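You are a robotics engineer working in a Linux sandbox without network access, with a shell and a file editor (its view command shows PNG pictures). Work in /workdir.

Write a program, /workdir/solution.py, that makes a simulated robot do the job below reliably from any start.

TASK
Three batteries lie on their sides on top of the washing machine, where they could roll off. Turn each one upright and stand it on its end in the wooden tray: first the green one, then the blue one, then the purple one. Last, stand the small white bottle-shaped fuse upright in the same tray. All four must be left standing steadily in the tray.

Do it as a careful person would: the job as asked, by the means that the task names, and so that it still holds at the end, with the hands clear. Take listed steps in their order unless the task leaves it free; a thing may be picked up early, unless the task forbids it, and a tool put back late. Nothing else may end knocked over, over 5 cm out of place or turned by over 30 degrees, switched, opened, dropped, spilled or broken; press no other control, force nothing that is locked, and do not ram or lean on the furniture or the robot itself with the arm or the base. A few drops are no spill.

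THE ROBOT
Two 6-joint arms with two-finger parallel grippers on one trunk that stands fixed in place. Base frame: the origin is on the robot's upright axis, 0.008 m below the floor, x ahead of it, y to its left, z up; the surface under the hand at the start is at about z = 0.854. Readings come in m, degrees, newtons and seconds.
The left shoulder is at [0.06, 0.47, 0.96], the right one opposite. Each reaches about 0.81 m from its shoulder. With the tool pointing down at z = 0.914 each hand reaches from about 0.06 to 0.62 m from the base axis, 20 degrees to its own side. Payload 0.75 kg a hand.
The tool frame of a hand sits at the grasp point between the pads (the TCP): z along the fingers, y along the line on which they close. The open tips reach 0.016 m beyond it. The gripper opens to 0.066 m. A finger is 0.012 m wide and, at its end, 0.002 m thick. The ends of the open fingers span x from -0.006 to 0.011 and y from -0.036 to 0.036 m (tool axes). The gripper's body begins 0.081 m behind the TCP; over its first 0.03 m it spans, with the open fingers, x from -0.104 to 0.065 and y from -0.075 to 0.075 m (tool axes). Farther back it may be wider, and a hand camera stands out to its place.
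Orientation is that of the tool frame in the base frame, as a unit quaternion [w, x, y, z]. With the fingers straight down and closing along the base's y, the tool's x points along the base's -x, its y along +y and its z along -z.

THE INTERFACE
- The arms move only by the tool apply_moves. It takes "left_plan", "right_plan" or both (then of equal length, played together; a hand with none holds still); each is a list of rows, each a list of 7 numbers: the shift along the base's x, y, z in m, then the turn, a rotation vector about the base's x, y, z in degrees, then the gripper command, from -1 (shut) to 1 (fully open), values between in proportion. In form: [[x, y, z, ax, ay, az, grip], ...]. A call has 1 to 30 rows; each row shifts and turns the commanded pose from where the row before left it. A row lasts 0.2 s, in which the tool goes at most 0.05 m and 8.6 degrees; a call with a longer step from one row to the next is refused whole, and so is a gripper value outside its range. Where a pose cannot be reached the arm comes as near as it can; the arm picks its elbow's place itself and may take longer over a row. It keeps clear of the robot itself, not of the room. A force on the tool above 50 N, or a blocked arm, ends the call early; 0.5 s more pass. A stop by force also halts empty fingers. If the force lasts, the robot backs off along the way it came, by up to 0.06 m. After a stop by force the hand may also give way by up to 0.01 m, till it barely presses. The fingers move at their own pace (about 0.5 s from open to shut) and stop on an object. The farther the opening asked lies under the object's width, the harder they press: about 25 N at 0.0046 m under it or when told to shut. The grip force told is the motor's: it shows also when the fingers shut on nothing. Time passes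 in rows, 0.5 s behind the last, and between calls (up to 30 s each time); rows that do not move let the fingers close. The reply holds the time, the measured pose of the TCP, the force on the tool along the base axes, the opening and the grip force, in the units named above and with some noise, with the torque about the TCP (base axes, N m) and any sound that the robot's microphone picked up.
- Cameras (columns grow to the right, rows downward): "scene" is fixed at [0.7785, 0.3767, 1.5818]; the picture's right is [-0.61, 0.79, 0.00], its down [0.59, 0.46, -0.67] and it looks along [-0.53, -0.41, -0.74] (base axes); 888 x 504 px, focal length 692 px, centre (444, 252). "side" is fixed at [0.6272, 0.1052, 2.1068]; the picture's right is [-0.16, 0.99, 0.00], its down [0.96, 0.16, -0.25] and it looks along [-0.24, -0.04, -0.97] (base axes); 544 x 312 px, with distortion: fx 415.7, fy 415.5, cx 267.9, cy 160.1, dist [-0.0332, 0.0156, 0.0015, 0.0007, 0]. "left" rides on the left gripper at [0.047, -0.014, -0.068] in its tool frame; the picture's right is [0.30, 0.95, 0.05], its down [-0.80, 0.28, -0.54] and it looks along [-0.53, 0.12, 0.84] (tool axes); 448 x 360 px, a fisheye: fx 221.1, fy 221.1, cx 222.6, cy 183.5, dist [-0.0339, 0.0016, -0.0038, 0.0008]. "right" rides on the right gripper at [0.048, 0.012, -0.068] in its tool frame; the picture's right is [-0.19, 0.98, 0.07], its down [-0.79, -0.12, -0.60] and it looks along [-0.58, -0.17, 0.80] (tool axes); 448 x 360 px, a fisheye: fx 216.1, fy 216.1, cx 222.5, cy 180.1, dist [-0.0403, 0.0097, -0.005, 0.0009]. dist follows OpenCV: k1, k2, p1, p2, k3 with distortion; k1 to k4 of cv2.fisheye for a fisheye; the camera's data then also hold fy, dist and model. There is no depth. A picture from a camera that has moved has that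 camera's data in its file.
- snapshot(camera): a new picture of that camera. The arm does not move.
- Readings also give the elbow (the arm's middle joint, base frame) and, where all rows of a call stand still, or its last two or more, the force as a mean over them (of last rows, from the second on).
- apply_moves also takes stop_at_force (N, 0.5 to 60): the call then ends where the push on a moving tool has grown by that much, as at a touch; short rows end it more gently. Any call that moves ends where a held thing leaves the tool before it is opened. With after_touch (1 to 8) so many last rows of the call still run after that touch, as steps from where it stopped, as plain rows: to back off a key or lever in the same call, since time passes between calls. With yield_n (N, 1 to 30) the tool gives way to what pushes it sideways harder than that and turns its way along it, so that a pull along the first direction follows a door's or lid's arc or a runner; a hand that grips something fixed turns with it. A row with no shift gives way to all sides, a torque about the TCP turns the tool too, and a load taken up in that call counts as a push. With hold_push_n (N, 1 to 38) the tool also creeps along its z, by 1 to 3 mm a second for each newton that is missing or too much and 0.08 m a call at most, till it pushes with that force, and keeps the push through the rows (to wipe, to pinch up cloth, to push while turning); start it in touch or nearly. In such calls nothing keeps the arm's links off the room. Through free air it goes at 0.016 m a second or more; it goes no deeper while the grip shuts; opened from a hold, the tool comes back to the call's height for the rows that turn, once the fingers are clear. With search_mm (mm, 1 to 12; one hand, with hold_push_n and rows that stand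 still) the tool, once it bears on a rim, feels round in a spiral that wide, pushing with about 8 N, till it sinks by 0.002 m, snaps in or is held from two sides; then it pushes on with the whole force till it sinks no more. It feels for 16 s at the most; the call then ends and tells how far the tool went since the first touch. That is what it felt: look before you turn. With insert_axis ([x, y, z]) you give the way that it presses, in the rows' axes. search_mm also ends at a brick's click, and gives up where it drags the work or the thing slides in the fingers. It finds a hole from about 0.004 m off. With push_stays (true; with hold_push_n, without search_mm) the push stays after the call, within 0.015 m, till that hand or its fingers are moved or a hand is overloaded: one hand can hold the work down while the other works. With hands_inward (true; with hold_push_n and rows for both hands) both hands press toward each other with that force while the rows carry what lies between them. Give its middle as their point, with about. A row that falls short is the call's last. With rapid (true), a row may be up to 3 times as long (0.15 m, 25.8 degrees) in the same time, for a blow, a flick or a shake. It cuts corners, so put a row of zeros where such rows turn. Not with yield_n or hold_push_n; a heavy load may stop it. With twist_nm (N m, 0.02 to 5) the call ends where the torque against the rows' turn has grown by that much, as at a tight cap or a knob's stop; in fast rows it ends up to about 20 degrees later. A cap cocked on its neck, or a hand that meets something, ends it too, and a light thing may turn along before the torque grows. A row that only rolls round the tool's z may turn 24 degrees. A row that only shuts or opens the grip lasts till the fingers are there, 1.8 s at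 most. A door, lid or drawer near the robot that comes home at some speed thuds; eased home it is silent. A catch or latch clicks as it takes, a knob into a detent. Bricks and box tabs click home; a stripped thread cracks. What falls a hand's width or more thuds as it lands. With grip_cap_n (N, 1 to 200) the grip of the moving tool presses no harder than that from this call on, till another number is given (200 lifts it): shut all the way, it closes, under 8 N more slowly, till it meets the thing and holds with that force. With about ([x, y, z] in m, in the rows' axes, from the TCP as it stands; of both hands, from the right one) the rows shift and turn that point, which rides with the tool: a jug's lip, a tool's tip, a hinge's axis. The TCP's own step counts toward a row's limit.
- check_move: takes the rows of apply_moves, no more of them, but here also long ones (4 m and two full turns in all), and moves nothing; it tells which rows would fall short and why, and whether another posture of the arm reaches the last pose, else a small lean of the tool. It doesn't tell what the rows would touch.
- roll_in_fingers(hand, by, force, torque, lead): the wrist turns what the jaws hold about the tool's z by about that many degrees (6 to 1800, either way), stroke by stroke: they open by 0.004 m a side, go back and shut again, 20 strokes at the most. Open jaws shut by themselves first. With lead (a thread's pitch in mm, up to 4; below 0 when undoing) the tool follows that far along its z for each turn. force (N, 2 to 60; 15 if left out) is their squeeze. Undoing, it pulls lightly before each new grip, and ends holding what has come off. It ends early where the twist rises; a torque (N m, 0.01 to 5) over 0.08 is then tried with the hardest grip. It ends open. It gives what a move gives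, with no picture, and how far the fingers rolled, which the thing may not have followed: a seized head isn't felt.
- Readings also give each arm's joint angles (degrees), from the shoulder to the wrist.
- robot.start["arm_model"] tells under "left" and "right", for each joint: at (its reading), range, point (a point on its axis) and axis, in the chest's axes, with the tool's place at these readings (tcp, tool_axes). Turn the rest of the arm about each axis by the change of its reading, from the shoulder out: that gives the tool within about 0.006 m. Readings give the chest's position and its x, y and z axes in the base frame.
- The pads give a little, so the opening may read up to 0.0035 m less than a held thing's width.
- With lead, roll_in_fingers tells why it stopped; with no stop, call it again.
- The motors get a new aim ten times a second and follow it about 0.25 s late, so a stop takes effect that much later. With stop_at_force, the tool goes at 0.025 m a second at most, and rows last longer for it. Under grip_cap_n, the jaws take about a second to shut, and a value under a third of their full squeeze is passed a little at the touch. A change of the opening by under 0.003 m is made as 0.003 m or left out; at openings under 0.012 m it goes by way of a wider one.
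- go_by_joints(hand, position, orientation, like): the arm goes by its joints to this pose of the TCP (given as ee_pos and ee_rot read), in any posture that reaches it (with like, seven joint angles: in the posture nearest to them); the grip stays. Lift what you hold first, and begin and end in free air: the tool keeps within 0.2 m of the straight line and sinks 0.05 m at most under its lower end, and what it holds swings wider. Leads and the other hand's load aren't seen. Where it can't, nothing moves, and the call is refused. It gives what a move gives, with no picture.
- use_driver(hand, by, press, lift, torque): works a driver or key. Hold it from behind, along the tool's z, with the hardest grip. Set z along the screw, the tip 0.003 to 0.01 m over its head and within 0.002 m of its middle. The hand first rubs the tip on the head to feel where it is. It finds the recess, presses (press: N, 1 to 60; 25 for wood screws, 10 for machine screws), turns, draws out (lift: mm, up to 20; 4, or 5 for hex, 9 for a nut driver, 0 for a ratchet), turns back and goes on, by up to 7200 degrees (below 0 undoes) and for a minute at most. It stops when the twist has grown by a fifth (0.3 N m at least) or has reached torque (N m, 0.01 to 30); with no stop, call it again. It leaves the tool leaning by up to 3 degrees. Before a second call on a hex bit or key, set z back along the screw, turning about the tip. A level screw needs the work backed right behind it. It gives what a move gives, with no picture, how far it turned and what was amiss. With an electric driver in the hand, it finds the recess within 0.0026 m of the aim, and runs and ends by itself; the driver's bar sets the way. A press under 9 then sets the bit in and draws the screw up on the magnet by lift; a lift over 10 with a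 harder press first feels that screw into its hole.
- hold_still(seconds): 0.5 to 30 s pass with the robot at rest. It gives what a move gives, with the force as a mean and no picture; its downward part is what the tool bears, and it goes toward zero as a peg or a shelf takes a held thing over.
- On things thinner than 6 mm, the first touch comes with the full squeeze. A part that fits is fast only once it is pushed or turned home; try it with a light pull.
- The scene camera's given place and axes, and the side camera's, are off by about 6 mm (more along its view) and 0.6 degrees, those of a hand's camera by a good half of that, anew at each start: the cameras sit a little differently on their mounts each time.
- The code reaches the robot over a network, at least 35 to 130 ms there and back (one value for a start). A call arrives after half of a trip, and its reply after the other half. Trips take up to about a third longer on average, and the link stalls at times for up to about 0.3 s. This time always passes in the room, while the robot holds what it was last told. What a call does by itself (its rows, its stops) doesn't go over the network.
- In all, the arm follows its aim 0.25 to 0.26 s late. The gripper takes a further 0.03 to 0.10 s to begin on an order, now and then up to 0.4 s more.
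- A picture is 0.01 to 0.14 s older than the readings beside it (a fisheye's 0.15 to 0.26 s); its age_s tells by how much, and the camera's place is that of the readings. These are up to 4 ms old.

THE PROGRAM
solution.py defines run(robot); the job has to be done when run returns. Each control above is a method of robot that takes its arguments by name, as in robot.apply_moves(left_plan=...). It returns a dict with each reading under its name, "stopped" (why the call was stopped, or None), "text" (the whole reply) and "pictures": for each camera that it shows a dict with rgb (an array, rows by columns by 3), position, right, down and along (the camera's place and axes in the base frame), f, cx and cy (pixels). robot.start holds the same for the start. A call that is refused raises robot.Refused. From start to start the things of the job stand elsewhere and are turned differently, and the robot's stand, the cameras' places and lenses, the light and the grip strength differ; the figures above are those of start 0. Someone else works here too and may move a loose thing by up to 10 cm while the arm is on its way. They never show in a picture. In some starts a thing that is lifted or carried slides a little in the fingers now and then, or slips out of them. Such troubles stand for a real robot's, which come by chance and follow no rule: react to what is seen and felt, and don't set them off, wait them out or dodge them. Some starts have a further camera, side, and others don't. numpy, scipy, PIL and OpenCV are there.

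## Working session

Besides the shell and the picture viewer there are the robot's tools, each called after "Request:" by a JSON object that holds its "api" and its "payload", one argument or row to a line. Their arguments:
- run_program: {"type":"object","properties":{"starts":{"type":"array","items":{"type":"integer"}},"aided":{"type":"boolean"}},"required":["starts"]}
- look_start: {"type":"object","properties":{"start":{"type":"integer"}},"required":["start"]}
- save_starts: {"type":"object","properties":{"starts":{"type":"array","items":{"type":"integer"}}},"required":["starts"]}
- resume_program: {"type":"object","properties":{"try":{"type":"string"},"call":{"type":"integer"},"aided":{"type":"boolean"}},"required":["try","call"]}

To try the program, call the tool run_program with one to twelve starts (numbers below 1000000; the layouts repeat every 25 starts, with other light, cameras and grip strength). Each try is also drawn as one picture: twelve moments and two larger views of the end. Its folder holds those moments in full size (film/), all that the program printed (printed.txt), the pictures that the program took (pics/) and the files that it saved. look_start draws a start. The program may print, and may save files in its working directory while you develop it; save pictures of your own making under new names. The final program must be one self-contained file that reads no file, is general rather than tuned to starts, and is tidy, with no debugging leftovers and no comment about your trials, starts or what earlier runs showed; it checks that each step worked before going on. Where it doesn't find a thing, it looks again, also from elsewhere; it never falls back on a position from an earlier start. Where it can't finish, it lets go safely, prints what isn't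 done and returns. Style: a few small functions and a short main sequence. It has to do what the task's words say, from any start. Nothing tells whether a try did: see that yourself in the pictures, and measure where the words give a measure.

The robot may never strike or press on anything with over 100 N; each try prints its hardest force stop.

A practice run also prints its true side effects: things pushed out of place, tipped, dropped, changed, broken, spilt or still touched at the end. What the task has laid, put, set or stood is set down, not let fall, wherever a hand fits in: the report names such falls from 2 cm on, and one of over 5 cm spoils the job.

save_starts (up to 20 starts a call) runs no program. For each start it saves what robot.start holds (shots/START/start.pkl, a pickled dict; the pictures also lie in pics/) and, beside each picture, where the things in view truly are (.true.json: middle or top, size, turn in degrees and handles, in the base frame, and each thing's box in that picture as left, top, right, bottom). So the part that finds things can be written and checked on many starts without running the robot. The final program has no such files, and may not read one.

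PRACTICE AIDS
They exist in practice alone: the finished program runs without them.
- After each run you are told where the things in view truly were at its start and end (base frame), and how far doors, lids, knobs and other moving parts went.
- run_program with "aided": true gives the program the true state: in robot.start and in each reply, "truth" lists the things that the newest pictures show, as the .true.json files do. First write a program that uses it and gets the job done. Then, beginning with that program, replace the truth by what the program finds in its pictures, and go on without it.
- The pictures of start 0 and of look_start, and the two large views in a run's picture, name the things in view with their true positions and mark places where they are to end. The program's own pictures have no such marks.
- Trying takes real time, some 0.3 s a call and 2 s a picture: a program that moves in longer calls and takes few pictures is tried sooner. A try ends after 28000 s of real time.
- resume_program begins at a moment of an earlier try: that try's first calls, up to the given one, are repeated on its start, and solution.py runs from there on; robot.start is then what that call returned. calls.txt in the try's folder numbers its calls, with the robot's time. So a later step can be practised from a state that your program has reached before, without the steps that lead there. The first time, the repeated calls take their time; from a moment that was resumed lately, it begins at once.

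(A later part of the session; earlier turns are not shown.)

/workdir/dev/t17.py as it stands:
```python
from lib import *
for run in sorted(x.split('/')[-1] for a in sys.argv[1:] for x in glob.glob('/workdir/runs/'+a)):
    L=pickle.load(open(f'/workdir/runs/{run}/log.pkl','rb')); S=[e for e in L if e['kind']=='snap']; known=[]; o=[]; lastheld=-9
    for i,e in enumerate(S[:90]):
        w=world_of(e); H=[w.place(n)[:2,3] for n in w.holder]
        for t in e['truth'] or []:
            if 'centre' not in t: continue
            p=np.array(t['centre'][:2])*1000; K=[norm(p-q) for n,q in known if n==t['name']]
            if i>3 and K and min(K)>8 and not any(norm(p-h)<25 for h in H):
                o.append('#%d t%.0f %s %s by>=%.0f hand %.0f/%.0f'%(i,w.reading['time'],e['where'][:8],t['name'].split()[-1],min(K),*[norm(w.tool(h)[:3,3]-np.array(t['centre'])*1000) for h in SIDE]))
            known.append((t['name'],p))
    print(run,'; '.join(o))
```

Request:
{"api": "run_program", "payload": {
  "starts": [28,32,35,38,45,47,49,59],
  "aided": true
}}

```text
start 28: the program ran to its end; ended at 363 s after 216 calls; force stops 0; side effects: none; picture: runs/017_start28/film.png
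truly, at the start (base frame, m): rechargeable cell middle [0.498, -0.192, 0.853], turned 96.0 degrees; peg tray top [0.66, -0.081, 0.849], turned -109.0 degrees; rechargeable cell middle [0.466, 0.017, 0.853], turned 88.0 degrees; rechargeable cell middle [0.511, 0.191, 0.853], turned 163.0 degrees; bottle fuse middle [0.625, -0.183, 0.866], turned -128.0 degrees; washing machine program dial middle [0.391, -0.031, 0.796], turned to -24.0 degrees (shut -120.0, open 120.0); washing machine power button middle [0.369, -0.262, 0.799], slid to -0.0 (shut 0.0, open 0.003); soap drawer middle [0.515, 0.137, 0.778], slid to 0.0 (shut 0.0, open 0.19); washing machine start button middle [0.364, -0.302, 0.799], slid to -0.0 (shut 0.0, open 0.003); peg tray middle [0.66, -0.081, 0.858], turned -109.0 degrees
truly, at the end (base frame, m): rechargeable cell middle [0.649, -0.111, 0.874], turned 100.0 degrees; peg tray top [0.66, -0.081, 0.849], turned -109.0 degrees; rechargeable cell middle [0.594, -0.092, 0.874], turned 160.0 degrees; rechargeable cell middle [0.616, -0.034, 0.874], turned 59.0 degrees; bottle fuse middle [0.706, -0.13, 0.87], turned -158.0 degrees; washing machine start button middle [0.364, -0.302, 0.799], slid to -0.0 (shut 0.0, open 0.003); washing machine power button middle [0.369, -0.262, 0.799], slid to -0.0 (shut 0.0, open 0.003); washing machine program dial middle [0.391, -0.031, 0.796], turned to -24.0 degrees (shut -120.0, open 120.0); dryer water tank middle [0.473, -0.566, 0.788], turned -97.0 degrees; soap drawer middle [0.515, 0.137, 0.778], slid to 0.0 (shut 0.0, open 0.19)
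truly, parts that move: washing machine program dial turns from -120 (shut) to 120 (open) degrees: -24 at the start, -24 to -24 on the way, -24 at the end; washing machine power button slides from 0 (shut) to 3 (open) mm: -0 at the start, -0 to -0 on the way, -0 at the end; soap drawer slides from 0 (shut) to 190 (open) mm: 0 at the start, 0 to 0 on the way, 0 at the end; washing machine start button slides from 0 (shut) to 3 (open) mm: -0 at the start, -0 to -0 on the way, -0 at the end; washing machine door turns from 0 (shut) to 125 (open) degrees: 0 at the start, 0 to 0 on the way, 0 at the end; washing machine drum shell turns from 0 (shut) to 120 (open) degrees: 0 at the start, 0 to 0 on the way, 0 at the end
Setback - the right hand was held up while closing in

start 32: the program ran to its end; ended at 350 s after 196 calls; force stops 0; side effects: none; picture: runs/017_start32/film.png
truly, at the start (base frame, m): rechargeable cell middle [0.451, 0.135, 0.856], turned 84.0 degrees; peg tray top [0.537, 0.038, 0.853], turned -90.0 degrees; recycling stand middle [-2.098, -1.514, 0.353], turned -89.0 degrees; rechargeable cell middle [0.365, -0.094, 0.856], turned 179.0 degrees; rechargeable cell middle [0.366, 0.046, 0.856], turned -143.0 degrees; bottle fuse middle [0.408, -0.013, 0.87], turned -73.0 degrees; washing machine power button middle [0.279, -0.187, 0.803], slid to -0.0 (shut 0.0, open 0.003); washing machine start button middle [0.279, -0.227, 0.803], slid to -0.0 (shut 0.0, open 0.003); washing machine program dial middle [0.271, 0.045, 0.8], turned to -24.0 degrees (shut -120.0, open 120.0); soap drawer middle [0.373, 0.228, 0.781], slid to 0.0 (shut 0.0, open 0.19); peg tray middle [0.537, 0.038, 0.861], turned -90.0 degrees; dryer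 water tank middle [0.421, -0.475, 0.792], turned -90.0 degrees; beaker middle [0.692, 0.244, 0.897], turned 56.0 degrees
truly, at the end (base frame, m): rechargeable cell middle [0.597, 0.008, 0.878], turned 51.0 degrees; peg tray top [0.537, 0.038, 0.853], turned -90.0 degrees; recycling stand middle [-2.098, -1.514, 0.353], turned -89.0 degrees; rechargeable cell middle [0.598, 0.069, 0.878], turned 20.0 degrees; rechargeable cell middle [0.536, 0.07, 0.878], turned 0.0 degrees; bottle fuse middle [0.536, 0.01, 0.874], turned -153.0 degrees; washing machine start button middle [0.279, -0.227, 0.803], slid to -0.0 (shut 0.0, open 0.003); washing machine power button middle [0.279, -0.187, 0.803], slid to -0.0 (shut 0.0, open 0.003); soap drawer middle [0.373, 0.228, 0.781], slid to 0.0 (shut 0.0, open 0.19); dryer water tank middle [0.421, -0.475, 0.792], turned -90.0 degrees; washing machine program dial middle [0.271, 0.045, 0.8], turned to -24.0 degrees (shut -120.0, open 120.0); peg tray middle [0.537, 0.038, 0.861], turned -90.0 degrees; beaker middle [0.692, 0.244, 0.897], turned 56.0 degrees
truly, parts that move: washing machine power button slides from 0 (shut) to 3 (open) mm: -0 at the start, -0 to -0 on the way, -0 at the end; washing machine start button slides from 0 (shut) to 3 (open) mm: -0 at the start, -0 to -0 on the way, -0 at the end; washing machine program dial turns from -120 (shut) to 120 (open) degrees: -24 at the start, -24 to -24 on the way, -24 at the end; soap drawer slides from 0 (shut) to 190 (open) mm: 0 at the start, 0 to 0 on the way, 0 at the end; tumble dryer program dial turns from -100 (shut) to 100 (open) degrees: -100 at the start, -100 to -100 on the way, -100 at the end; washing machine door turns from 0 (shut) to 125 (open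) degrees: 0 at the start, 0 to 0 on the way, 0 at the end

start 35: the program ran to its end; ended at 460 s after 263 calls; force stops 0; side effects: none; picture: runs/017_start35/film.png
truly, at the start (base frame, m): rechargeable cell middle [0.409, 0.053, 0.856], turned -108.0 degrees; peg tray top [0.545, -0.029, 0.852], turned -98.0 degrees; rechargeable cell middle [0.422, -0.111, 0.856], turned 109.0 degrees; rechargeable cell middle [0.394, 0.194, 0.856], turned 59.0 degrees; bottle fuse middle [0.405, -0.072, 0.869], turned -141.0 degrees; dryer water tank middle [0.376, -0.518, 0.791], turned -97.0 degrees; washing machine program dial middle [0.297, 0.018, 0.799], turned to -24.0 degrees (shut -120.0, open 120.0); soap drawer middle [0.422, 0.185, 0.781], slid to 0.0 (shut 0.0, open 0.19); washing machine start button middle [0.269, -0.253, 0.802], slid to -0.0 (shut 0.0, open 0.003); peg tray middle [0.545, -0.029, 0.861], turned -98.0 degrees; washing machine power button middle [0.274, -0.213, 0.802], slid to -0.0 (shut 0.0, open 0.003); artificial blossom tree middle [0.465, -0.618, 1.475], turned -96.0 degrees; tumble dryer program dial middle [0.19, -0.705, 0.796], turned to -100.0 degrees (shut -100.0, open 100.0)
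truly, at the end (base frame, m): rechargeable cell middle [0.606, -0.007, 0.877], turned 40.0 degrees; peg tray top [0.545, -0.029, 0.852], turned -98.0 degrees; rechargeable cell middle [0.6, -0.069, 0.877], turned -155.0 degrees; rechargeable cell middle [0.549, 0.003, 0.877], turned -109.0 degrees; bottle fuse middle [0.54, -0.06, 0.873], turned -56.0 degrees; washing machine start button middle [0.269, -0.253, 0.802], slid to -0.0 (shut 0.0, open 0.003); washing machine power button middle [0.274, -0.213, 0.802], slid to -0.0 (shut 0.0, open 0.003); soap drawer middle [0.422, 0.185, 0.781], slid to 0.0 (shut 0.0, open 0.19); dryer water tank middle [0.376, -0.518, 0.791], turned -97.0 degrees; washing machine program dial middle [0.297, 0.018, 0.799], turned to -24.0 degrees (shut -120.0, open 120.0); peg tray middle [0.545, -0.029, 0.861], turned -98.0 degrees
truly, parts that move: washing machine program dial turns from -120 (shut) to 120 (open) degrees: -24 at the start, -24 to -24 on the way, -24 at the end; soap drawer slides from 0 (shut) to 190 (open) mm: 0 at the start, 0 to 0 on the way, 0 at the end; washing machine start button slides from 0 (shut) to 3 (open) mm: -0 at the start, -0 to -0 on the way, -0 at the end; washing machine power button slides from 0 (shut) to 3 (open) mm: -0 at the start, -0 to -0 on the way, -0 at the end; tumble dryer program dial turns from -100 (shut) to 100 (open) degrees: -100 at the start, -100 to -100 on the way, -100 at the end; washing machine door turns from 0 (shut) to 125 (open) degrees: 0 at the start, 0 to 0 on the way, 0 at the end
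Setback - the right arm was stopped: stopped in row 7 (right hand): the held thing left the tool; the commanded pose is now the measured one
Setback - the left arm was stopped: stopped in row 6 (left hand): the held thing left the tool; the commanded pose is now the measured one
Setback - the right arm was stopped: stopped in row 5 (right hand): the held thing left the tool; the commanded pose is now the measured one

start 38: the program ran to its end; ended at 286 s after 169 calls; force stops 0; side effects: none; picture: runs/017_start38/film.png
truly, at the start (base frame, m): rechargeable cell middle [0.437, -0.046, 0.859], turned 38.0 degrees; peg tray top [0.608, 0.047, 0.855], turned -92.0 degrees; recycling stand middle [-2.166, -1.257, 0.355], turned -94.0 degrees; rechargeable cell middle [0.419, 0.293, 0.859], turned 100.0 degrees; rechargeable cell middle [0.452, 0.121, 0.859], turned -144.0 degrees; bottle fuse middle [0.564, -0.045, 0.872], turned -100.0 degrees; washing machine power button middle [0.322, -0.151, 0.805], slid to -0.0 (shut 0.0, open 0.003); washing machine start button middle [0.319, -0.191, 0.805], slid to -0.0 (shut 0.0, open 0.003); soap drawer middle [0.454, 0.253, 0.784], slid to 0.0 (shut 0.0, open 0.19); washing machine program dial middle [0.335, 0.08, 0.802], turned to -24.0 degrees (shut -120.0, open 120.0); beaker middle [0.704, 0.275, 0.899], turned -78.0 degrees; peg tray middle [0.608, 0.047, 0.864], turned -92.0 degrees; dryer water tank middle [0.437, -0.452, 0.794], turned -95.0 degrees
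truly, at the end (base frame, m): rechargeable cell middle [0.604, 0.015, 0.88], turned 120.0 degrees; peg tray top [0.608, 0.047, 0.855], turned -92.0 degrees; recycling stand middle [-2.166, -1.257, 0.355], turned -94.0 degrees; rechargeable cell middle [0.607, 0.08, 0.88], turned 20.0 degrees; rechargeable cell middle [0.547, 0.018, 0.88], turned 78.0 degrees; bottle fuse middle [0.549, 0.079, 0.876], turned -148.0 degrees; washing machine start button middle [0.319, -0.191, 0.805], slid to -0.0 (shut 0.0, open 0.003); washing machine power button middle [0.322, -0.151, 0.805], slid to -0.0 (shut 0.0, open 0.003); soap drawer middle [0.454, 0.253, 0.784], slid to 0.0 (shut 0.0, open 0.19); dryer water tank middle [0.437, -0.452, 0.794], turned -95.0 degrees; washing machine program dial middle [0.335, 0.08, 0.802], turned to -24.0 degrees (shut -120.0, open 120.0); tumble dryer program dial middle [0.259, -0.646, 0.799], turned to -100.0 degrees (shut -100.0, open 100.0)
truly, parts that move: washing machine power button slides from 0 (shut) to 3 (open) mm: -0 at the start, -0 to -0 on the way, -0 at the end; washing machine start button slides from 0 (shut) to 3 (open) mm: -0 at the start, -0 to -0 on the way, -0 at the end; soap drawer slides from 0 (shut) to 190 (open) mm: 0 at the start, 0 to 0 on the way, 0 at the end; washing machine program dial turns from -120 (shut) to 120 (open) degrees: -24 at the start, -24 to -24 on the way, -24 at the end; tumble dryer program dial turns from -100 (shut) to 100 (open) degrees: -100 at the start, -100 to -100 on the way, -100 at the end; washing machine door turns from 0 (shut) to 125 (open) degrees: 0 at the start, 0 to 0 on the way, 0 at the end

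start 45: the program ran to its end; ended at 367 s after 211 calls; force stops 0; side effects: none; picture: runs/017_start45/film.png
truly, at the start (base frame, m): rechargeable cell middle [0.39, 0.077, 0.845], turned -139.0 degrees; peg tray top [0.524, -0.013, 0.842], turned -86.0 degrees; rechargeable cell middle [0.356, 0.247, 0.845], turned -8.0 degrees; rechargeable cell middle [0.339, -0.067, 0.845], turned 28.0 degrees; bottle fuse middle [0.403, -0.101, 0.859], turned -55.0 degrees; washing machine power button middle [0.264, -0.212, 0.792], slid to -0.0 (shut 0.0, open 0.003); washing machine start button middle [0.261, -0.252, 0.792], slid to -0.0 (shut 0.0, open 0.003); washing machine program dial middle [0.274, 0.02, 0.789], turned to -24.0 degrees (shut -120.0, open 120.0); soap drawer middle [0.39, 0.194, 0.77], slid to 0.0 (shut 0.0, open 0.19); peg tray middle [0.524, -0.013, 0.85], turned -86.0 degrees; dryer water tank middle [0.383, -0.511, 0.781], turned -94.0 degrees
truly, at the end (base frame, m): rechargeable cell middle [0.584, 0.021, 0.867], turned 21.0 degrees; peg tray top [0.524, -0.013, 0.842], turned -86.0 degrees; rechargeable cell middle [0.522, 0.02, 0.867], turned -18.0 degrees; rechargeable cell middle [0.526, -0.046, 0.867], turned -179.0 degrees; bottle fuse middle [0.463, 0.013, 0.863], turned -61.0 degrees; washing machine start button middle [0.261, -0.252, 0.792], slid to -0.0 (shut 0.0, open 0.003); washing machine power button middle [0.264, -0.212, 0.792], slid to -0.0 (shut 0.0, open 0.003); soap drawer middle [0.39, 0.194, 0.77], slid to 0.0 (shut 0.0, open 0.19); dryer water tank middle [0.383, -0.511, 0.781], turned -94.0 degrees; washing machine program dial middle [0.274, 0.02, 0.789], turned to -24.0 degrees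 (shut -120.0, open 120.0); peg tray middle [0.524, -0.013, 0.85], turned -86.0 degrees
truly, parts that move: washing machine power button slides from 0 (shut) to 3 (open) mm: -0 at the start, -0 to -0 on the way, -0 at the end; washing machine start button slides from 0 (shut) to 3 (open) mm: -0 at the start, -0 to -0 on the way, -0 at the end; washing machine program dial turns from -120 (shut) to 120 (open) degrees: -24 at the start, -24 to -24 on the way, -24 at the end; soap drawer slides from 0 (shut) to 190 (open) mm: 0 at the start, 0 to 0 on the way, 0 at the end; washing machine door turns from 0 (shut) to 125 (open) degrees: 0 at the start, 0 to 0 on the way, 0 at the end
Setback - blue: isn't where it was seen before

start 47: the program ran to its end; ended at 253 s after 150 calls; force stops 0; side effects: none; picture: runs/017_start47/film.png
truly, at the start (base frame, m): rechargeable cell middle [0.471, 0.206, 0.861], turned -146.0 degrees; peg tray top [0.527, 0.057, 0.857], turned -103.0 degrees; recycling stand middle [-2.17, -1.375, 0.357], turned -91.0 degrees; rechargeable cell middle [0.393, 0.164, 0.861], turned -5.0 degrees; rechargeable cell middle [0.373, -0.048, 0.861], turned -4.0 degrees; bottle fuse middle [0.46, -0.071, 0.874], turned -22.0 degrees; washing machine power button middle [0.256, -0.139, 0.807], slid to -0.0 (shut 0.0, open 0.003); washing machine start button middle [0.254, -0.179, 0.807], slid to -0.0 (shut 0.0, open 0.003); washing machine program dial middle [0.257, 0.093, 0.804], turned to -24.0 degrees (shut -120.0, open 120.0); peg tray middle [0.527, 0.057, 0.866], turned -103.0 degrees; soap drawer middle [0.366, 0.272, 0.786], slid to 0.0 (shut 0.0, open 0.19); dryer water tank middle [0.387, -0.433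, 0.796], turned -92.0 degrees; beaker middle [0.682, 0.298, 0.901], turned 42.0 degrees
truly, at the end (base frame, m): rechargeable cell middle [0.59, 0.072, 0.882], turned 90.0 degrees; peg tray top [0.527, 0.057, 0.857], turned -103.0 degrees; recycling stand middle [-2.17, -1.375, 0.357], turned -91.0 degrees; rechargeable cell middle [0.579, 0.014, 0.882], turned 69.0 degrees; rechargeable cell middle [0.52, 0.026, 0.882], turned 180.0 degrees; bottle fuse middle [0.534, 0.087, 0.878], turned -90.0 degrees; washing machine start button middle [0.254, -0.179, 0.807], slid to -0.0 (shut 0.0, open 0.003); soap drawer middle [0.366, 0.272, 0.786], slid to 0.0 (shut 0.0, open 0.19); washing machine power button middle [0.256, -0.139, 0.807], slid to -0.0 (shut 0.0, open 0.003); dryer water tank middle [0.387, -0.433, 0.796], turned -92.0 degrees; washing machine program dial middle [0.257, 0.093, 0.804], turned to -24.0 degrees (shut -120.0, open 120.0); peg tray middle [0.527, 0.057, 0.866], turned -103.0 degrees; tumble dryer program dial middle [0.219, -0.636, 0.801], turned to -100.0 degrees (shut -100.0, open 100.0); beaker middle [0.682, 0.298, 0.901], turned 42.0 degrees
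truly, parts that move: washing machine power button slides from 0 (shut) to 3 (open) mm: -0 at the start, -0 to -0 on the way, -0 at the end; washing machine start button slides from 0 (shut) to 3 (open) mm: -0 at the start, -0 to -0 on the way, -0 at the end; washing machine program dial turns from -120 (shut) to 120 (open) degrees: -24 at the start, -24 to -24 on the way, -24 at the end; soap drawer slides from 0 (shut) to 190 (open) mm: 0 at the start, 0 to 0 on the way, 0 at the end; tumble dryer program dial turns from -100 (shut) to 100 (open) degrees: -100 at the start, -100 to -100 on the way, -100 at the end; washing machine door turns from 0 (shut) to 125 (open) degrees: 0 at the start, 0 to 0 on the way, 0 at the end

start 49: the program ran to its end; ended at 275 s after 166 calls; force stops 0; side effects: none; picture: runs/017_start49/film.png
truly, at the start (base frame, m): rechargeable cell middle [0.376, 0.091, 0.85], turned -176.0 degrees; peg tray top [0.567, 0.036, 0.847], turned -74.0 degrees; rechargeable cell middle [0.417, 0.001, 0.85], turned -69.0 degrees; rechargeable cell middle [0.469, 0.179, 0.85], turned -9.0 degrees; bottle fuse middle [0.425, -0.067, 0.864], turned -102.0 degrees; washing machine power button middle [0.322, -0.186, 0.797], slid to -0.0 (shut 0.0, open 0.003); washing machine start button middle [0.324, -0.226, 0.797], slid to -0.0 (shut 0.0, open 0.003); washing machine program dial middle [0.3, 0.045, 0.794], turned to -24.0 degrees (shut -120.0, open 120.0); peg tray middle [0.567, 0.036, 0.855], turned -74.0 degrees; soap drawer middle [0.39, 0.233, 0.775], slid to 0.0 (shut 0.0, open 0.19); beaker middle [0.759, -0.138, 0.891], turned -45.0 degrees
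truly, at the end (base frame, m): rechargeable cell middle [0.616, 0.08, 0.872], turned 31.0 degrees; peg tray top [0.567, 0.036, 0.847], turned -74.0 degrees; rechargeable cell middle [0.559, 0.067, 0.872], turned 21.0 degrees; rechargeable cell middle [0.502, 0.051, 0.872], turned 87.0 degrees; bottle fuse middle [0.517, -0.009, 0.868], turned -107.0 degrees; washing machine start button middle [0.324, -0.226, 0.797], slid to -0.0 (shut 0.0, open 0.003); washing machine power button middle [0.322, -0.186, 0.797], slid to -0.0 (shut 0.0, open 0.003); soap drawer middle [0.39, 0.233, 0.775], slid to 0.0 (shut 0.0, open 0.19); dryer water tank middle [0.481, -0.466, 0.786], turned -86.0 degrees; washing machine program dial middle [0.3, 0.045, 0.794], turned to -24.0 degrees (shut -120.0, open 120.0); peg tray middle [0.567, 0.036, 0.855], turned -74.0 degrees
truly, parts that move: washing machine power button slides from 0 (shut) to 3 (open) mm: -0 at the start, -0 to -0 on the way, -0 at the end; washing machine start button slides from 0 (shut) to 3 (open) mm: -0 at the start, -0 to -0 on the way, -0 at the end; washing machine program dial turns from -120 (shut) to 120 (open) degrees: -24 at the start, -24 to -24 on the way, -24 at the end; soap drawer slides from 0 (shut) to 190 (open) mm: 0 at the start, 0 to 0 on the way, 0 at the end; washing machine door turns from 0 (shut) to 125 (open) degrees: 0 at the start, 0 to 0 on the way, 0 at the end
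Setback - fuse: seems to have been moved
Setback - purple: isn't where it was seen before

start 59: the program ran to its end; ended at 317 s after 179 calls; force stops 0; side effects: none; picture: runs/017_start59/film.png
truly, at the start (base frame, m): rechargeable cell middle [0.41, 0.241, 0.846], turned -147.0 degrees; peg tray top [0.515, 0.126, 0.842], turned -75.0 degrees; rechargeable cell middle [0.343, 0.039, 0.846], turned -5.0 degrees; rechargeable cell middle [0.401, 0.353, 0.846], turned -130.0 degrees; bottle fuse middle [0.353, -0.022, 0.86], turned -61.0 degrees; washing machine power button middle [0.263, -0.109, 0.793], slid to -0.0 (shut 0.0, open 0.003); washing machine start button middle [0.266, -0.148, 0.793], slid to -0.0 (shut 0.0, open 0.003); washing machine program dial middle [0.237, 0.122, 0.79], turned to -24.0 degrees (shut -120.0, open 120.0); soap drawer middle [0.323, 0.312, 0.771], slid to 0.0 (shut 0.0, open 0.19); peg tray middle [0.515, 0.126, 0.851], turned -75.0 degrees; gel for burns tube middle [0.586, 0.339, 0.895], turned -52.0 degrees
truly, at the end (base frame, m): rechargeable cell middle [0.581, 0.109, 0.867], turned 87.0 degrees; peg tray top [0.515, 0.126, 0.842], turned -75.0 degrees; rechargeable cell middle [0.568, 0.171, 0.867], turned 121.0 degrees; rechargeable cell middle [0.51, 0.155, 0.867], turned 10.0 degrees; bottle fuse middle [0.525, 0.096, 0.864], turned -114.0 degrees; soap drawer middle [0.323, 0.312, 0.771], slid to 0.0 (shut 0.0, open 0.19); washing machine start button middle [0.266, -0.148, 0.793], slid to -0.0 (shut 0.0, open 0.003); dryer water tank middle [0.427, -0.385, 0.782], turned -85.0 degrees; washing machine power button middle [0.263, -0.109, 0.793], slid to -0.0 (shut 0.0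, open 0.003); washing machine program dial middle [0.237, 0.122, 0.79], turned to -24.0 degrees (shut -120.0, open 120.0); gel for burns tube middle [0.586, 0.339, 0.895], turned -52.0 degrees; peg tray middle [0.515, 0.126, 0.851], turned -75.0 degrees; tumble dryer program dial middle [0.285, -0.607, 0.787], turned to -100.0 degrees (shut -100.0, open 100.0)
truly, parts that move: washing machine power button slides from 0 (shut) to 3 (open) mm: -0 at the start, -0 to -0 on the way, -0 at the end; washing machine start button slides from 0 (shut) to 3 (open) mm: -0 at the start, -0 to -0 on the way, -0 at the end; washing machine program dial turns from -120 (shut) to 120 (open) degrees: -24 at the start, -24 to -24 on the way, -24 at the end; soap drawer slides from 0 (shut) to 190 (open) mm: 0 at the start, 0 to 0 on the way, 0 at the end; tumble dryer program dial turns from -100 (shut) to 100 (open) degrees: -100 at the start, -100 to -100 on the way, -100 at the end; washing machine door turns from 0 (shut) to 125 (open) degrees: 0 at the start, 0 to 0 on the way, 0 at the end
```

```bash
cd /workdir/dev && grep -B14 -A12 "^>>" ../runs/017_start28/trace.txt | grep -v "^#.*\(scene\|side\)" | cut -c1-200; python3 t17.py '017_*' | cut -c1-300; grep "^>>\|^SURVEY\|^MOVE" ../runs/017_start49/trace.txt | cut -c1-200
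```

```text
    pick/settle r rows 7 err [-0.2 -1.2 2.4] [0.0 -0.6 0.0]
    pick/settle r rows 1 err [-1.3 -1.0 -1.6] [-0.0 0.2 -0.2]
    gap 20.5
#74 t=322 right check_load fus 24/26
    in hand [4.2 -0.1 16.1] pivot -135.2 skew 0.6 gap 20.5 at [623.0 -186.1 862.1] tilt 0.2
    set_down/travel/rise_to r rows 5 err [2.0 -0.4 -5.9] [-0.5 0.4 -0.4]
    travel level max 62
    set_down/travel r rows 6 err [3.2 -1.2 4.2] [-1.7 -0.4 -0.2]
#75 t=327 right set_down/check_load fus 30/32
    in hand [4.3 -0.1 16.6] pivot -136.1 skew 0.4 gap 20.5 at [710.5 -136.2 928.0] tilt 1.4 tra 85/90
    set_down/settle r rows 9 err [-3.2 0.9 -6.6] [0.3 0.3 -0.1]
    set_down/settle r rows 4 err [-0.1 0.7 5.5] [-0.0 -0.2 0.3]
    set_down/settle r rows 2 err [-1.4 -0.9 -9.0] [0.1 0.6 -0.0]
>> Setback - the right hand was held up while closing in
    recover/rise_to r rows 7 err [0.9 -0.3 5.7] [-0.2 0.1 -0.0]
#78 t=338 left survey fin 14/21 fin 14/35
#79 t=338 right survey tra 146/156 tra 138/160 tra 69/85 gre 36/48 gre 34/48 gre 28/42 blu 34/48 blu 20/31 pur 20/48 pur 20/31 pur 41/48
SURVEY top 847.7 tray [660.6 -86.0] 160U s0.0 green [649.1 -116.1] -125U s8.9 blue [593.8 -96.5] -132U s8.5 purple [616.4 -38.0] -133U s7.3 fuse [705.3 -136.4] -42U s0.0 missing [] clutter 77 spots 63
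   offsets [1.0 0.0 -0.0 -1.0 -2.0 1.0] [-0.2 0.6 -1.1 -1.5 2.5 2.2] sizes [-0.7 -0.6 -0.8 -0.4 0.0]
#80 t=338 right check_load fus 30/32
    in hand [4.3 -0.1 16.5] pivot -136.9 skew 0.4 gap 20.5 at [705.3 -136.4 903.9] tilt 0.9
    travel level max 62
    set_down/travel r rows 2 err [-1.4 0.7 1.6] [0.3 -0.1 0.3]
#81 t=341 right set_down/check_load fus 30/31
    in hand [4.3 -0.0 16.4] pivot -137.6 skew 0.3 gap 20.5 at [705.2 -133.9 926.0] tilt 1.0 tra 83/92
017_start28 
017_start32 
017_start35 #60 t283 survey cell by>=84 hand 333/386; #67 t317 survey cell by>=33 hand 330/396
017_start38 
017_start45 #38 t175 pick cell by>=80 hand 88/513
017_start47 
017_start49 #43 t183 pick cell by>=66 hand 100/575
017_start59 
SURVEY top 848.8 tray [570.9 28.6] 15U s0.0 green [380.4 81.2] 94 s0.7 blue [424.4 -2.7] -160 s0.2 purple [473.7 178.3] -99 s0.8 fuse [427.2 -73.2] 164U s0.0 missing [] clutter 0 spots 0
SURVEY top 845.3 tray [568.6 30.0] 15U s0.0 green [379.0 82.3] 94 s3.3 blue [422.9 -1.0] -160 s0.9 purple [472.1 179.4] -99 s5.0 fuse [425.6 -71.4] 167U s0.0 missing [] clutter 111 spots 58
MOVE green left cost 8 tilt -39 -> [619.0 75.0]T open 27
SURVEY top 845.2 tray [568.1 30.1] 15U s0.0 green [618.2 73.0] -118U s5.4 blue [422.5 -0.9] -160 s1.3 purple [471.7 179.5] -99 s6.1 fuse [425.2 -71.3] 165U s0.0 missing [] clutter 99 spots 55
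MOVE blue left cost 11 tilt -42 -> [560.0 59.0]T open 27
>> Setback - fuse: seems to have been moved
SURVEY top 845.2 tray [567.9 30.3] 15U s0.0 green [618.1 73.5] -112U s5.4 blue [422.4 -0.7] -160 s1.7 purple [471.5 179.5] -100 s7.3 fuse [425.0 -71.1] 165U s0.0 missing [] clutter 144 spots 56
MOVE blue left cost 11 tilt -42 -> [560.0 59.0]T open 27
SURVEY top 845.3 tray [567.6 30.4] 15U s0.0 green [617.3 73.5] -108U s5.4 blue [559.3 62.0] -104U s2.9 purple [471.2 179.7] -99 s8.3 fuse [424.8 -70.9] 168U s0.0 missing [] clutter 102 spots 54
MOVE purple left cost 12 tilt -30 -> [502.0 44.0]T open 27
>> Setback - purple: isn't where it was seen before
SURVEY top 845.3 tray [567.4 30.4] 15U s0.0 green [617.5 73.7] -106U s5.4 blue [559.5 62.3] -102U s2.9 purple [422.4 223.5] -84 s1.2 fuse [424.5 -71.0] 169U s0.0 missing [] clutter 138 spots 56
MOVE purple left cost 12 tilt -30 -> [502.0 44.0]T open 27
SURVEY top 845.2 tray [567.1 30.3] 15U s0.0 green [616.9 73.5] -104U s5.4 blue [559.0 61.9] -101U s2.9 purple [501.3 46.4] -96U s3.4 fuse [424.4 -71.0] 171U s0.0 missing [] clutter 110 spots 55
MOVE fuse right cost 12 tilt 38 -> [517.0 -14.0]T open 35
SURVEY top 845.1 tray [567.2 30.7] 15U s0.0 green [617.2 73.8] -104U s5.4 blue [559.5 61.9] -103U s2.9 purple [502.0 46.3] -101U s3.4 fuse [515.7 -15.5] -110U s0.0 missing [] clutter 135 spots 57
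```

```bash
cd /workdir; wc -l src/*; cat src/1_base.py src/2_view.py
```

```text
  200 src/1_base.py
  221 src/2_view.py
  255 src/3_world.py
  101 src/4_plan.py
  126 src/5_arm.py
  195 src/6_job.py
  118 src/9_debug.py
 1216 total
"""Stand three batteries and a bottle fuse upright in the wooden tray.

A lying thing is gripped with the hand leaning over its head, so that a quarter turn of the hand
brings it upright. Where no arm can grip it like that, it is first laid down in a better place.
The errors of joints and cameras are estimated on the way, from outlines in the pictures.

Lengths are in mm, angles in degrees, and poses are 4x4 matrices.
"""
from collections import namedtuple
from contextlib import suppress
from functools import cache
from itertools import product

import cv2
import numpy as np
from numpy.linalg import inv, norm
from scipy import ndimage
from scipy.interpolate import interp1d
from scipy.spatial.distance import cdist
from scipy.spatial.transform import Rotation

CELLS = ("green", "blue", "purple")
ORDER = (*CELLS, "fuse")
HUES = {"green": (68, 165), "blue": (192, 245), "purple": (252, 332), "tray": (15, 55)}
WORK_AREA = np.array([[250, -450], [880, 450]])
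NOMINAL_TOP = 850
TRAY_HALF, TRAY_RIM, TRAY_FLOOR = np.array([95, 65]), 24.5, 3.7
SLOTS = np.array(list(product((-60, 0, 60), (-30, 30), [0])))

SIDE = {"left": -1, "right": 1}
UPPER_ARM, FOREARM, HAND, UPPER_ARM_BEND = 305.9, 300, 199.7, 11.3
JOINT_RANGE = np.array([[-60, -60, 36, -165, 13, -168], [150, 64, 150, 165, 120, 168]])
FRICTION_BAND = np.array([0.1, 1.05, 0.25, 0.1, 0.15, 0.05])
SAG = 0.04
FULL_GAP, EMPTY_GAP, FINGER_ROOM = 66, 5, 13
LOOKOUTS = ((490, -140, -35), (570, -45, 45), (450, 0, 10), (600, 45, 45), (510, 140, -35))
WORTH_A_DETOUR, MOST_STEPS = 15, 22
GRIP_POINT, PALM = np.array([1, 0, 11]), np.array([0, 0, -80])

JOINT_ERROR = np.array([1.5, 1, 1.5, 4, 2.5, 3])
JOINT_PLAY = np.array([0.06, 0.08, 0.1, 0.25, 0.25, 0.25])
MOUNT_ERROR = np.array([6, 6, 9, 0.6, 0.6, 0.6])
FREE_ON_TOP = np.array([4, 4, 0.05, 0.05, 0.05, 5])
FREE_IN_HAND = np.array([2, 0.4, 2, 1, 5, 1])


class Setback(Exception):
    """A step did not work out."""


# Geometry

def unit(v):
    return v / (norm(v, axis=-1, keepdims=True) + 1e-12)


def pose(shift=(0, 0, 0), turn=(0, 0, 0)):
    matrix = np.eye(4)
    matrix[:3, :3] = cv2.Rodrigues(np.radians(turn))[0]
    matrix[:3, 3] = shift
    return matrix


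def apply(matrix, points):
    return points @ matrix[:3, :3].T + matrix[:3, 3]


def nudged(matrix, shift=(0, 0, 0), turn=(0, 0, 0)):
    """The pose shifted, and turned about its own origin, in its parent's axes."""
    return pose(matrix[:3, 3] + shift, turn) @ pose(-matrix[:3, 3]) @ matrix


def raised(matrix, height):
    return pose((0, 0, height)) @ matrix


def difference(start, end):
    """The shift and turn that nudge start onto end."""
    turn = Rotation.from_matrix(end[:3, :3] @ start[:3, :3].T).as_rotvec(degrees=True)
    return end[:3, 3] - start[:3, 3], turn


def angle(x, y):
    return np.degrees(np.arctan2(y, x))


def grid(*axes):
    return np.stack(np.meshgrid(*axes, indexing="ij"), axis=-1).astype(float)


def is_upright(place):
    return place[2, 2] > 0.9


def hand_pose(point, heading, tilt):
    """Tool pose that grips at point, the fingers tilted from straight down toward heading."""
    return pose(point, (0, 0, heading)) @ pose(turn=(0, 180 - tilt, 0)) @ pose(-GRIP_POINT)


def shoulder(hand):
    return np.array([60, -470 * SIDE[hand], 960])


def forward(hand, q):
    side = SIDE[hand]
    arm = pose(shoulder(hand), (0, 0, side * q[0])) @ pose(turn=(0, q[1] + UPPER_ARM_BEND, 0))
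    arm = arm @ pose((0, 0, UPPER_ARM), (0, q[2] - 90 - UPPER_ARM_BEND, 0))
    arm = arm @ pose((FOREARM, 0, 0), (side * q[3], 0, 0)) @ pose(turn=(0, q[4] + 90, 0))
    return arm @ pose((0, 0, HAND), (0, 0, side * q[5]))


def inverse(hand, tool):
    """Joint angles for a tool pose; beyond its reach the arm comes out straight."""
    wrist = tool[:3, 3] - HAND * tool[:3, 2] - shoulder(hand)
    cosine = (wrist @ wrist - UPPER_ARM ** 2 - FOREARM ** 2) / (2 * UPPER_ARM * FOREARM)
    bend = np.arccos(min(cosine, 1))
    waist = angle(*wrist[:2])
    rise = angle(norm(wrist[:2]), wrist[2])
    rise += angle(UPPER_ARM + FOREARM * np.cos(bend), FOREARM * np.sin(bend))
    rest = pose(turn=(0, rise - np.degrees(bend), 0)) @ pose(turn=(0, 0, -waist)) @ tool
    return np.array([
        SIDE[hand] * waist, 90 - rise - UPPER_ARM_BEND, np.degrees(bend) + UPPER_ARM_BEND,
        SIDE[hand] * angle(-rest[2, 2], rest[1, 2]), angle(rest[0, 2], norm(rest[1:3, 2])),
        SIDE[hand] * angle(-rest[0, 0], rest[0, 1])])


# Shapes. A thing's z runs from its foot to its head; a battery's hull is its coloured sleeve.

Shape = namedtuple("Shape", "hull radius foot head grip")
RING = 32


def turned_body(*profile):
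    turn = np.linspace(0, 2 * np.pi, RING, endpoint=False)
    return np.array([[r * np.cos(t), r * np.sin(t), z] for z, r in profile for t in turn])


def tray_hull():
    corners = turned_body((0, 6.5), (TRAY_RIM, 7))
    corners[:, :2] += np.where(corners[:, :2] < 0, -1, 1) * (TRAY_HALF - 7)
    return corners


def seen_over_rim(eye, points):
    """Which points of a camera's frame no wall of the tray hides; eye is in the tray's frame."""
    points, origin = apply(eye, points), eye[:3, 3]
    share = (TRAY_RIM + 3 - points[:, 2:]) / (origin[2] - points[:, 2:])
    ends = np.array([points, points + (origin - points) * share.clip(0)])
    return np.equal(*np.all(abs(ends[..., :2]) < TRAY_HALF - 4, axis=2))


def finger(gap, side, lengths):
    """Corners of a finger's cross sections at these distances from its tip, in the tool frame."""
    return np.array([[x, side * (gap / 2 + y), 16.8 - length] for length in lengths
                     for x in (-2.6 - 0.351 * length, 7.45 + 0.192 * length)
                     for y in (0.2 + 0.095 * length, 1.2 + 0.464 * length)])


def balls(centres, radius):
    return np.c_[centres, np.full(len(centres), radius)]


def moved(matrix, body):
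    return np.c_[apply(matrix, body[:, :3]), body[:, 3]]


def lowest(body):
    return np.min(body[:, 2] - body[:, 3])


def clearance(body, obstacles):
    """The least distance between two sets of balls; the obstacles reach down to the top."""
    above = (body[:, 2:3] - obstacles[:, 2]).clip(0)
    return np.min(np.hypot(cdist(body[:, :2], obstacles[:, :2]), above) - body[:, 3:] - obstacles[:, 3])


def safe_level(body, obstacles, margin):
    """The height at which a body's lowest point must be for it to pass over the obstacles."""
    reach = (body[:, 3:] + obstacles[:, 3] + margin) ** 2 - cdist(body[:, :2], obstacles[:, :2]) ** 2
    lifts = obstacles[:, 2] + np.sqrt(reach.clip(0)) - body[:, 2:3]
    return lowest(body) + np.max(lifts, where=reach > 0, initial=-1000)


@cache
def gripper(gap):
    """Balls (x, y, z, radius) that cover the fingers, the cameras, the rail and the wrist."""
    fingers = [finger(gap, side, (0, 5, 11, 18, 26, 35, 45, 57, 70)) for side in (-1, 1)]
    return np.r_[balls(np.concatenate(fingers), 0), HOUSING, HOUSING * [1, -1, 1, 1]]


HOUSING = np.array([[-100, 11, -103, 13], [-104, 11, -114, 14], [-78, 11, -92, 14], [-50, 0, -115, 28],
                    [0, 55, -98, 26], [0, 20, -98, 28], [54, 14, -79, 18], [0, 0, -145, 42],
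                    [0, 0, -200, 48]])
CELL = Shape(turned_body((-19, 6.7), (-18.4, 7.15), (19, 7.15)), 7.15, -19, 30.3, 14)
CAP = turned_body((17, 8), (31, 8))
FUSE = Shape(turned_body((-15, 9.6), (-12, 11), (13, 11), (26.5, 4)), 11, -15, 27, 7)
SHAPES = {"tray": Shape(tray_hull(), 65, 0, TRAY_RIM, 0), "fuse": FUSE,
          **dict.fromkeys(CELLS, CELL)}


# Pictures

def sample(image, pixels, outside=0):
    flat = pixels.reshape(-1, pixels.shape[-2], 2).astype(np.float32)
    values = cv2.remap(image, flat, None, cv2.INTER_LINEAR, borderValue=outside)
    return values.reshape(pixels.shape[:-1] + image.shape[2:])


def morph(mask, operation, size):
    kernel = cv2.getStructuringElement(cv2.MORPH_ELLIPSE, (size, size))
    return cv2.morphologyEx(mask.astype(np.uint8), operation, kernel).astype(np.float32)


class View:
    """A picture with its lens, and maps of how much each pixel looks like each thing."""

    def __init__(self, camera, picture):
        self.camera, self.focal = camera, picture["f"]
        self.fisheye = picture.get("model") == "fisheye"
        self.distortion = np.array(picture.get("dist", [0] * 5), float)
        self.lens = np.array([[self.focal, 0, picture["cx"] - 0.5],
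                              [0, picture.get("fy", self.focal), picture["cy"] - 0.5], [0, 0, 1]])
        rgb = cv2.GaussianBlur(picture["rgb"].astype(np.float32), (0, 0), 0.6) + 1
        paleness = rgb.min(axis=2)
        self.rgb = rgb / np.median(rgb[paleness >= np.percentile(paleness, 80)], axis=0)
        hue, saturation, value = cv2.split(cv2.cvtColor(self.rgb, cv2.COLOR_RGB2HSV))
        vivid = (saturation > 0.28) & (saturation * value > 0.09)
        self.shade = np.log(self.rgb.mean(axis=2))
        self.hidden = morph((value < 0.27) & ~vivid, cv2.MORPH_OPEN, 5)
        self.like = {name: morph(vivid & (low < hue) & (hue < high), cv2.MORPH_CLOSE, 5)
                     for name, (low, high) in HUES.items()}
        self.like["finger"] = np.float32(value < 0.35)
        self.like["vivid"] = morph(vivid, cv2.MORPH_DILATE, 5)
        self.like["plain"] = np.float32((value > 0.3) & ~vivid)
        self.like["fuse"] = self.creaminess()

    def creaminess(self):
        """Pale pixels that are yellower than the top around them, or that lie amid wood."""
        plain = morph(self.like["plain"], cv2.MORPH_ERODE, 5)

        def around(image, weight, size):
            return (cv2.GaussianBlur(image * weight, (0, 0), size)
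                    / (cv2.GaussianBlur(weight, (0, 0), size) + 1e-6))

        yellow = around(np.log(self.rgb[..., 0] / self.rgb[..., 2]), plain, 1)
        usual = plain * (abs(yellow - around(yellow, plain, 25)) < 0.03)
        cream = np.clip((yellow - around(yellow, usual, 20) - 0.01) / 0.05, 0, 1) * plain
        amid_wood = morph(self.like["tray"], cv2.MORPH_CLOSE, 31) * self.like["plain"]
        return np.maximum(cream, amid_wood)

    def busyness(self):
        """Pixels that have a colour or lie among edges, unlike those of the bare top."""
        edges = np.hypot(*np.gradient(self.shade)) > 0.035
        return np.maximum(self.like["vivid"], morph(edges, cv2.MORPH_CLOSE, 15))

    def pixels(self, points):
        """Where points of the camera's frame appear."""
        off_axis = norm(points[..., :2], axis=-1, keepdims=True)
        radius = np.minimum(np.arctan2(off_axis, points[..., 2:]), 1.5)
        terms = self.distortion[::-1] if self.fisheye else self.distortion[[4, 1, 0]]
        radius = radius if self.fisheye else np.tan(radius)
        flat = unit(points[..., :2]) * radius * np.polyval([*terms, 1], radius ** 2)
        return flat * np.diag(self.lens)[:2] + self.lens[:2, 2]

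    def rays(self, pixels):
        undistort = cv2.fisheye.undistortPoints if self.fisheye else cv2.undistortPoints
        flat = undistort(pixels[:, None].astype(float), self.lens, self.distortion)[:, 0]
        return unit(np.c_[flat, np.ones(len(flat))])

    def shows(self, pixels):
        return sample(self.hidden, pixels, outside=1) < 0.1

    def paint(self, image, hull, value, border):
        corners = self.pixels(self.outline(None, hull)[0] @ hull).astype(np.int32)
        cv2.fillPoly(image, [corners], value)
        cv2.polylines(image, [corners], True, value, border)

    def outline(self, name, hull):
        """Weights that mix a hull's corners into points on its outline, and the normals there."""
        axis = unit(hull[-RING:].mean(axis=0) - hull[:RING].mean(axis=0))
        depth = -axis if name == "tray" else unit(hull.mean(axis=0))
        across = unit(np.cross(depth, [0.31, 0.77, 0.56]))
        flat = np.c_[hull @ across, hull @ np.cross(depth, across)] / (hull @ depth)[:, None]
        loop = cv2.convexHull(np.float32(flat), returnPoints=False)[:, 0]
        loop = np.r_[loop, loop[0]]
        run = np.r_[0, np.cumsum(norm(np.diff(hull[loop], axis=0), axis=1))]
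        stops = np.linspace(0, run[-1], 160 if name == "tray" else 48, endpoint=False)
        share, edge = np.modf(np.interp(stops, run, np.arange(len(loop))))
        ends = np.array([loop[edge.astype(int)], loop[edge.astype(int) + 1]])
        along = hull[ends[1]] - hull[ends[0]]
        if name in CELLS and hull[-1] @ axis < 0:
            # Seen from its head, a sleeve ends at the near half of its rim: the cap hides the rest.
            rim = ends.min(axis=0) >= len(hull) - RING
            ends[:, rim] = len(hull) - RING + (ends[:, rim] + RING // 2) % RING
        first, second = np.eye(len(hull))[ends]
        mix = first + share[:, None] * (second - first)
        tangent = unit(self.pixels(mix @ hull + 0.1 * unit(along)) - self.pixels(mix @ hull))
        return mix, np.c_[tangent[:, 1], -tangent[:, 0]]

    def edges(self, name, pixels, normals, reach):
        """How far out along each normal the thing's edge lies; NaN where there is none in reach."""
        steps = np.arange(-reach.max() - 6, reach.max() + 6, 0.5)
        lines = pixels[:, None] + steps[:, None] * normals[:, None]
        contrast = norm(np.gradient(sample(self.rgb, lines), axis=1), axis=2)
        like = sample(self.like[name], lines)
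        drop = ndimage.correlate1d(like, np.sign(np.arange(7, -8, -1)) / 7, axis=1)
        if name == "fuse":
            pale_inside = np.roll(sample(self.like["plain"], lines), 5, axis=1)
            drop = pale_inside * (0.3 * drop + contrast / (contrast + 0.008))
        remoteness = abs(steps) / reach[:, None]
        rows = np.arange(len(pixels))
        rough = np.argmax(np.where(remoteness <= 1, drop - 0.2 * remoteness, -1), axis=1)
        sharp = np.argmax(contrast * (abs(steps - steps[rough, None]) <= 1.5), axis=1)
        weight = (contrast - contrast[rows, sharp, None] / 2).clip(1e-9)
        offset = np.average(np.broadcast_to(steps, weight.shape), axis=1,
                            weights=weight * (abs(steps - steps[sharp, None]) <= 1.5))
        found = (drop[rows, rough] > 0.55) & self.shows(lines[rows, sharp + 7])
        return np.where(found, offset, np.nan)

    def match(self, name, hull, shifts):
        """How well the picture shows the thing, from 0 to about 1, at each shift of its hull."""
        mix, normals = self.outline(name, hull)
        centre = hull.mean(axis=0)
        scale = self.focal / norm(centre)
        moves = (self.pixels(centre + shifts) - self.pixels(centre))[:, None]
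        pixels = self.pixels(mix @ hull) + moves
        margin = normals * max(1.5, scale * (12 if name == "tray" else 3.5))
        drop = sample(self.like[name], pixels - margin) - sample(self.like[name], pixels + margin)
        if name == "fuse":
            tip = self.pixels(hull[-RING:].mean(axis=0)) + moves
            halo = np.median(sample(self.shade, tip + 1.8 * margin), axis=1, keepdims=True)
            step = sample(self.rgb, pixels - normals) - sample(self.rgb, pixels + normals)
            drop = 0.7 * drop + drop.mean(axis=1, keepdims=True).clip(0, 0.3) * (
                np.tanh(norm(step, axis=2) / 0.15) + np.tanh((halo - sample(self.shade, tip)) * 4))
        return np.mean(drop * self.shows(pixels - margin), axis=1).clip(0)

    def cap_sign(self, centre, axis):
        """Whether a sleeve has a cap at the axis' end: a pale thing beside its shadow, with edges."""
        across = unit(np.cross(centre, axis))
        sides = np.array([6.8 * np.cross(across, axis), 8.2 * across, -8.2 * across])
        pixels = self.pixels(centre + sides[:, None] + np.outer([22, 23.5, 25], axis))
        ridge, *flanks = sample(self.shade, pixels).mean(axis=1)
        stands_out = np.tanh((ridge - min(flanks) - 0.09) / 0.15) * self.shows(pixels).all()
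        pale = sample(self.like["plain"], pixels[0]).mean() > 0.6
        patch = self.pixels(centre + grid(np.arange(26, 33), np.arange(-6, 7)) @ [axis, across])
        contrast = np.hypot(*np.gradient(self.shade)) * self.like["plain"]
        return np.array([stands_out if pale else -0.5, np.log(0.01 + sample(contrast, patch)).mean()])


class Belief:
    """Jointly Gaussian corrections, kept in named blocks."""

    def __init__(self):
        self.mean, self.cov, self.blocks = np.zeros(0), np.zeros((0, 0)), {}

    def __getitem__(self, key):
        return self.mean[self.blocks[key]]

    def fade(self, key, spread, keep=0):
        """Draw a block toward zero with this spread, keeping a share of what is known of it."""
        if key not in self.blocks:
            self.blocks[key] = len(self.mean) + np.arange(len(spread))
            self.mean = np.pad(self.mean, (0, len(spread)))
            self.cov = np.pad(self.cov, (0, len(spread)))
        index = self.blocks[key]
        self.mean[index] *= keep
        self.cov[index] *= keep
        self.cov[:, index] *= keep
        self.cov[index, index] += (1 - keep ** 2) * np.square(spread)

    def slopes(self, function, index):
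        base, columns = function(), []
        for i in index:
            self.mean[i] += 0.01
            columns.append((function() - base) / 0.01)
            self.mean[i] -= 0.01
        return np.array(columns).T

    def fit(self, view, name, hull, keys, exposed=lambda points: True):
        """Pull hull() onto the picture's edges. Keep the result if most of the outline fits.

        Returns whether it did, or None where too little of the outline is in view.
        """
        keys = [*keys, (view.camera, "bloom")]
        index = np.concatenate([self.blocks[key] for key in dict.fromkeys(keys)])
        before, cov = self.mean.copy(), self.cov[np.ix_(index, index)]
        for shrink in (1, 0.6, 0.3, 0.12, 0.04, 0):
            mix, normals = view.outline(name, hull())
            points = mix @ hull()

            def predicted():
                return view.pixels(mix @ hull()) + normals * (self[keys[-1]] - 0.3) * (name != "finger")

            slopes = self.slopes(lambda: np.sum(predicted() * normals, axis=1), index)
            noise = np.hypot(0.7, 0.3 * view.focal / norm(points, axis=1))
            doubt = shrink * np.sqrt(np.sum(slopes @ cov * slopes, axis=1)).clip(0, 18)
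            offset = view.edges(name, predicted(), normals, np.minimum(3 * (noise + doubt), 60))
            found = np.isfinite(offset) & exposed(points)
            miss = np.nan_to_num(offset)
            wanted = miss + slopes @ (self.mean - before)[index]
            for _ in range(4):
                weight = found / (1 + (miss / (noise + doubt)) ** 2) / (2 * noise + doubt / 2) ** 2
                firmness = inv(cov) + slopes.T * weight @ slopes
                change = np.linalg.solve(firmness, slopes.T * weight @ wanted)
                miss = wanted - slopes @ change
            self.mean[index] = before[index] + change
        both_sides = view.shows(predicted() + np.multiply.outer([4, -4], normals)).all(axis=0)
        shown = found | both_sides & exposed(points)
        good = found & (abs(miss) < 2 * noise)
        self.mean = before
        DEBUG('fit', locals())
        if shown.sum() < 14:
            return None
        if good.sum() < 0.55 * shown.sum():
            return False
        gain = self.cov[:, index] @ inv(cov)
        self.mean += gain @ change
        self.cov += gain @ (inv(firmness) - cov) @ gain.T
        return True
```

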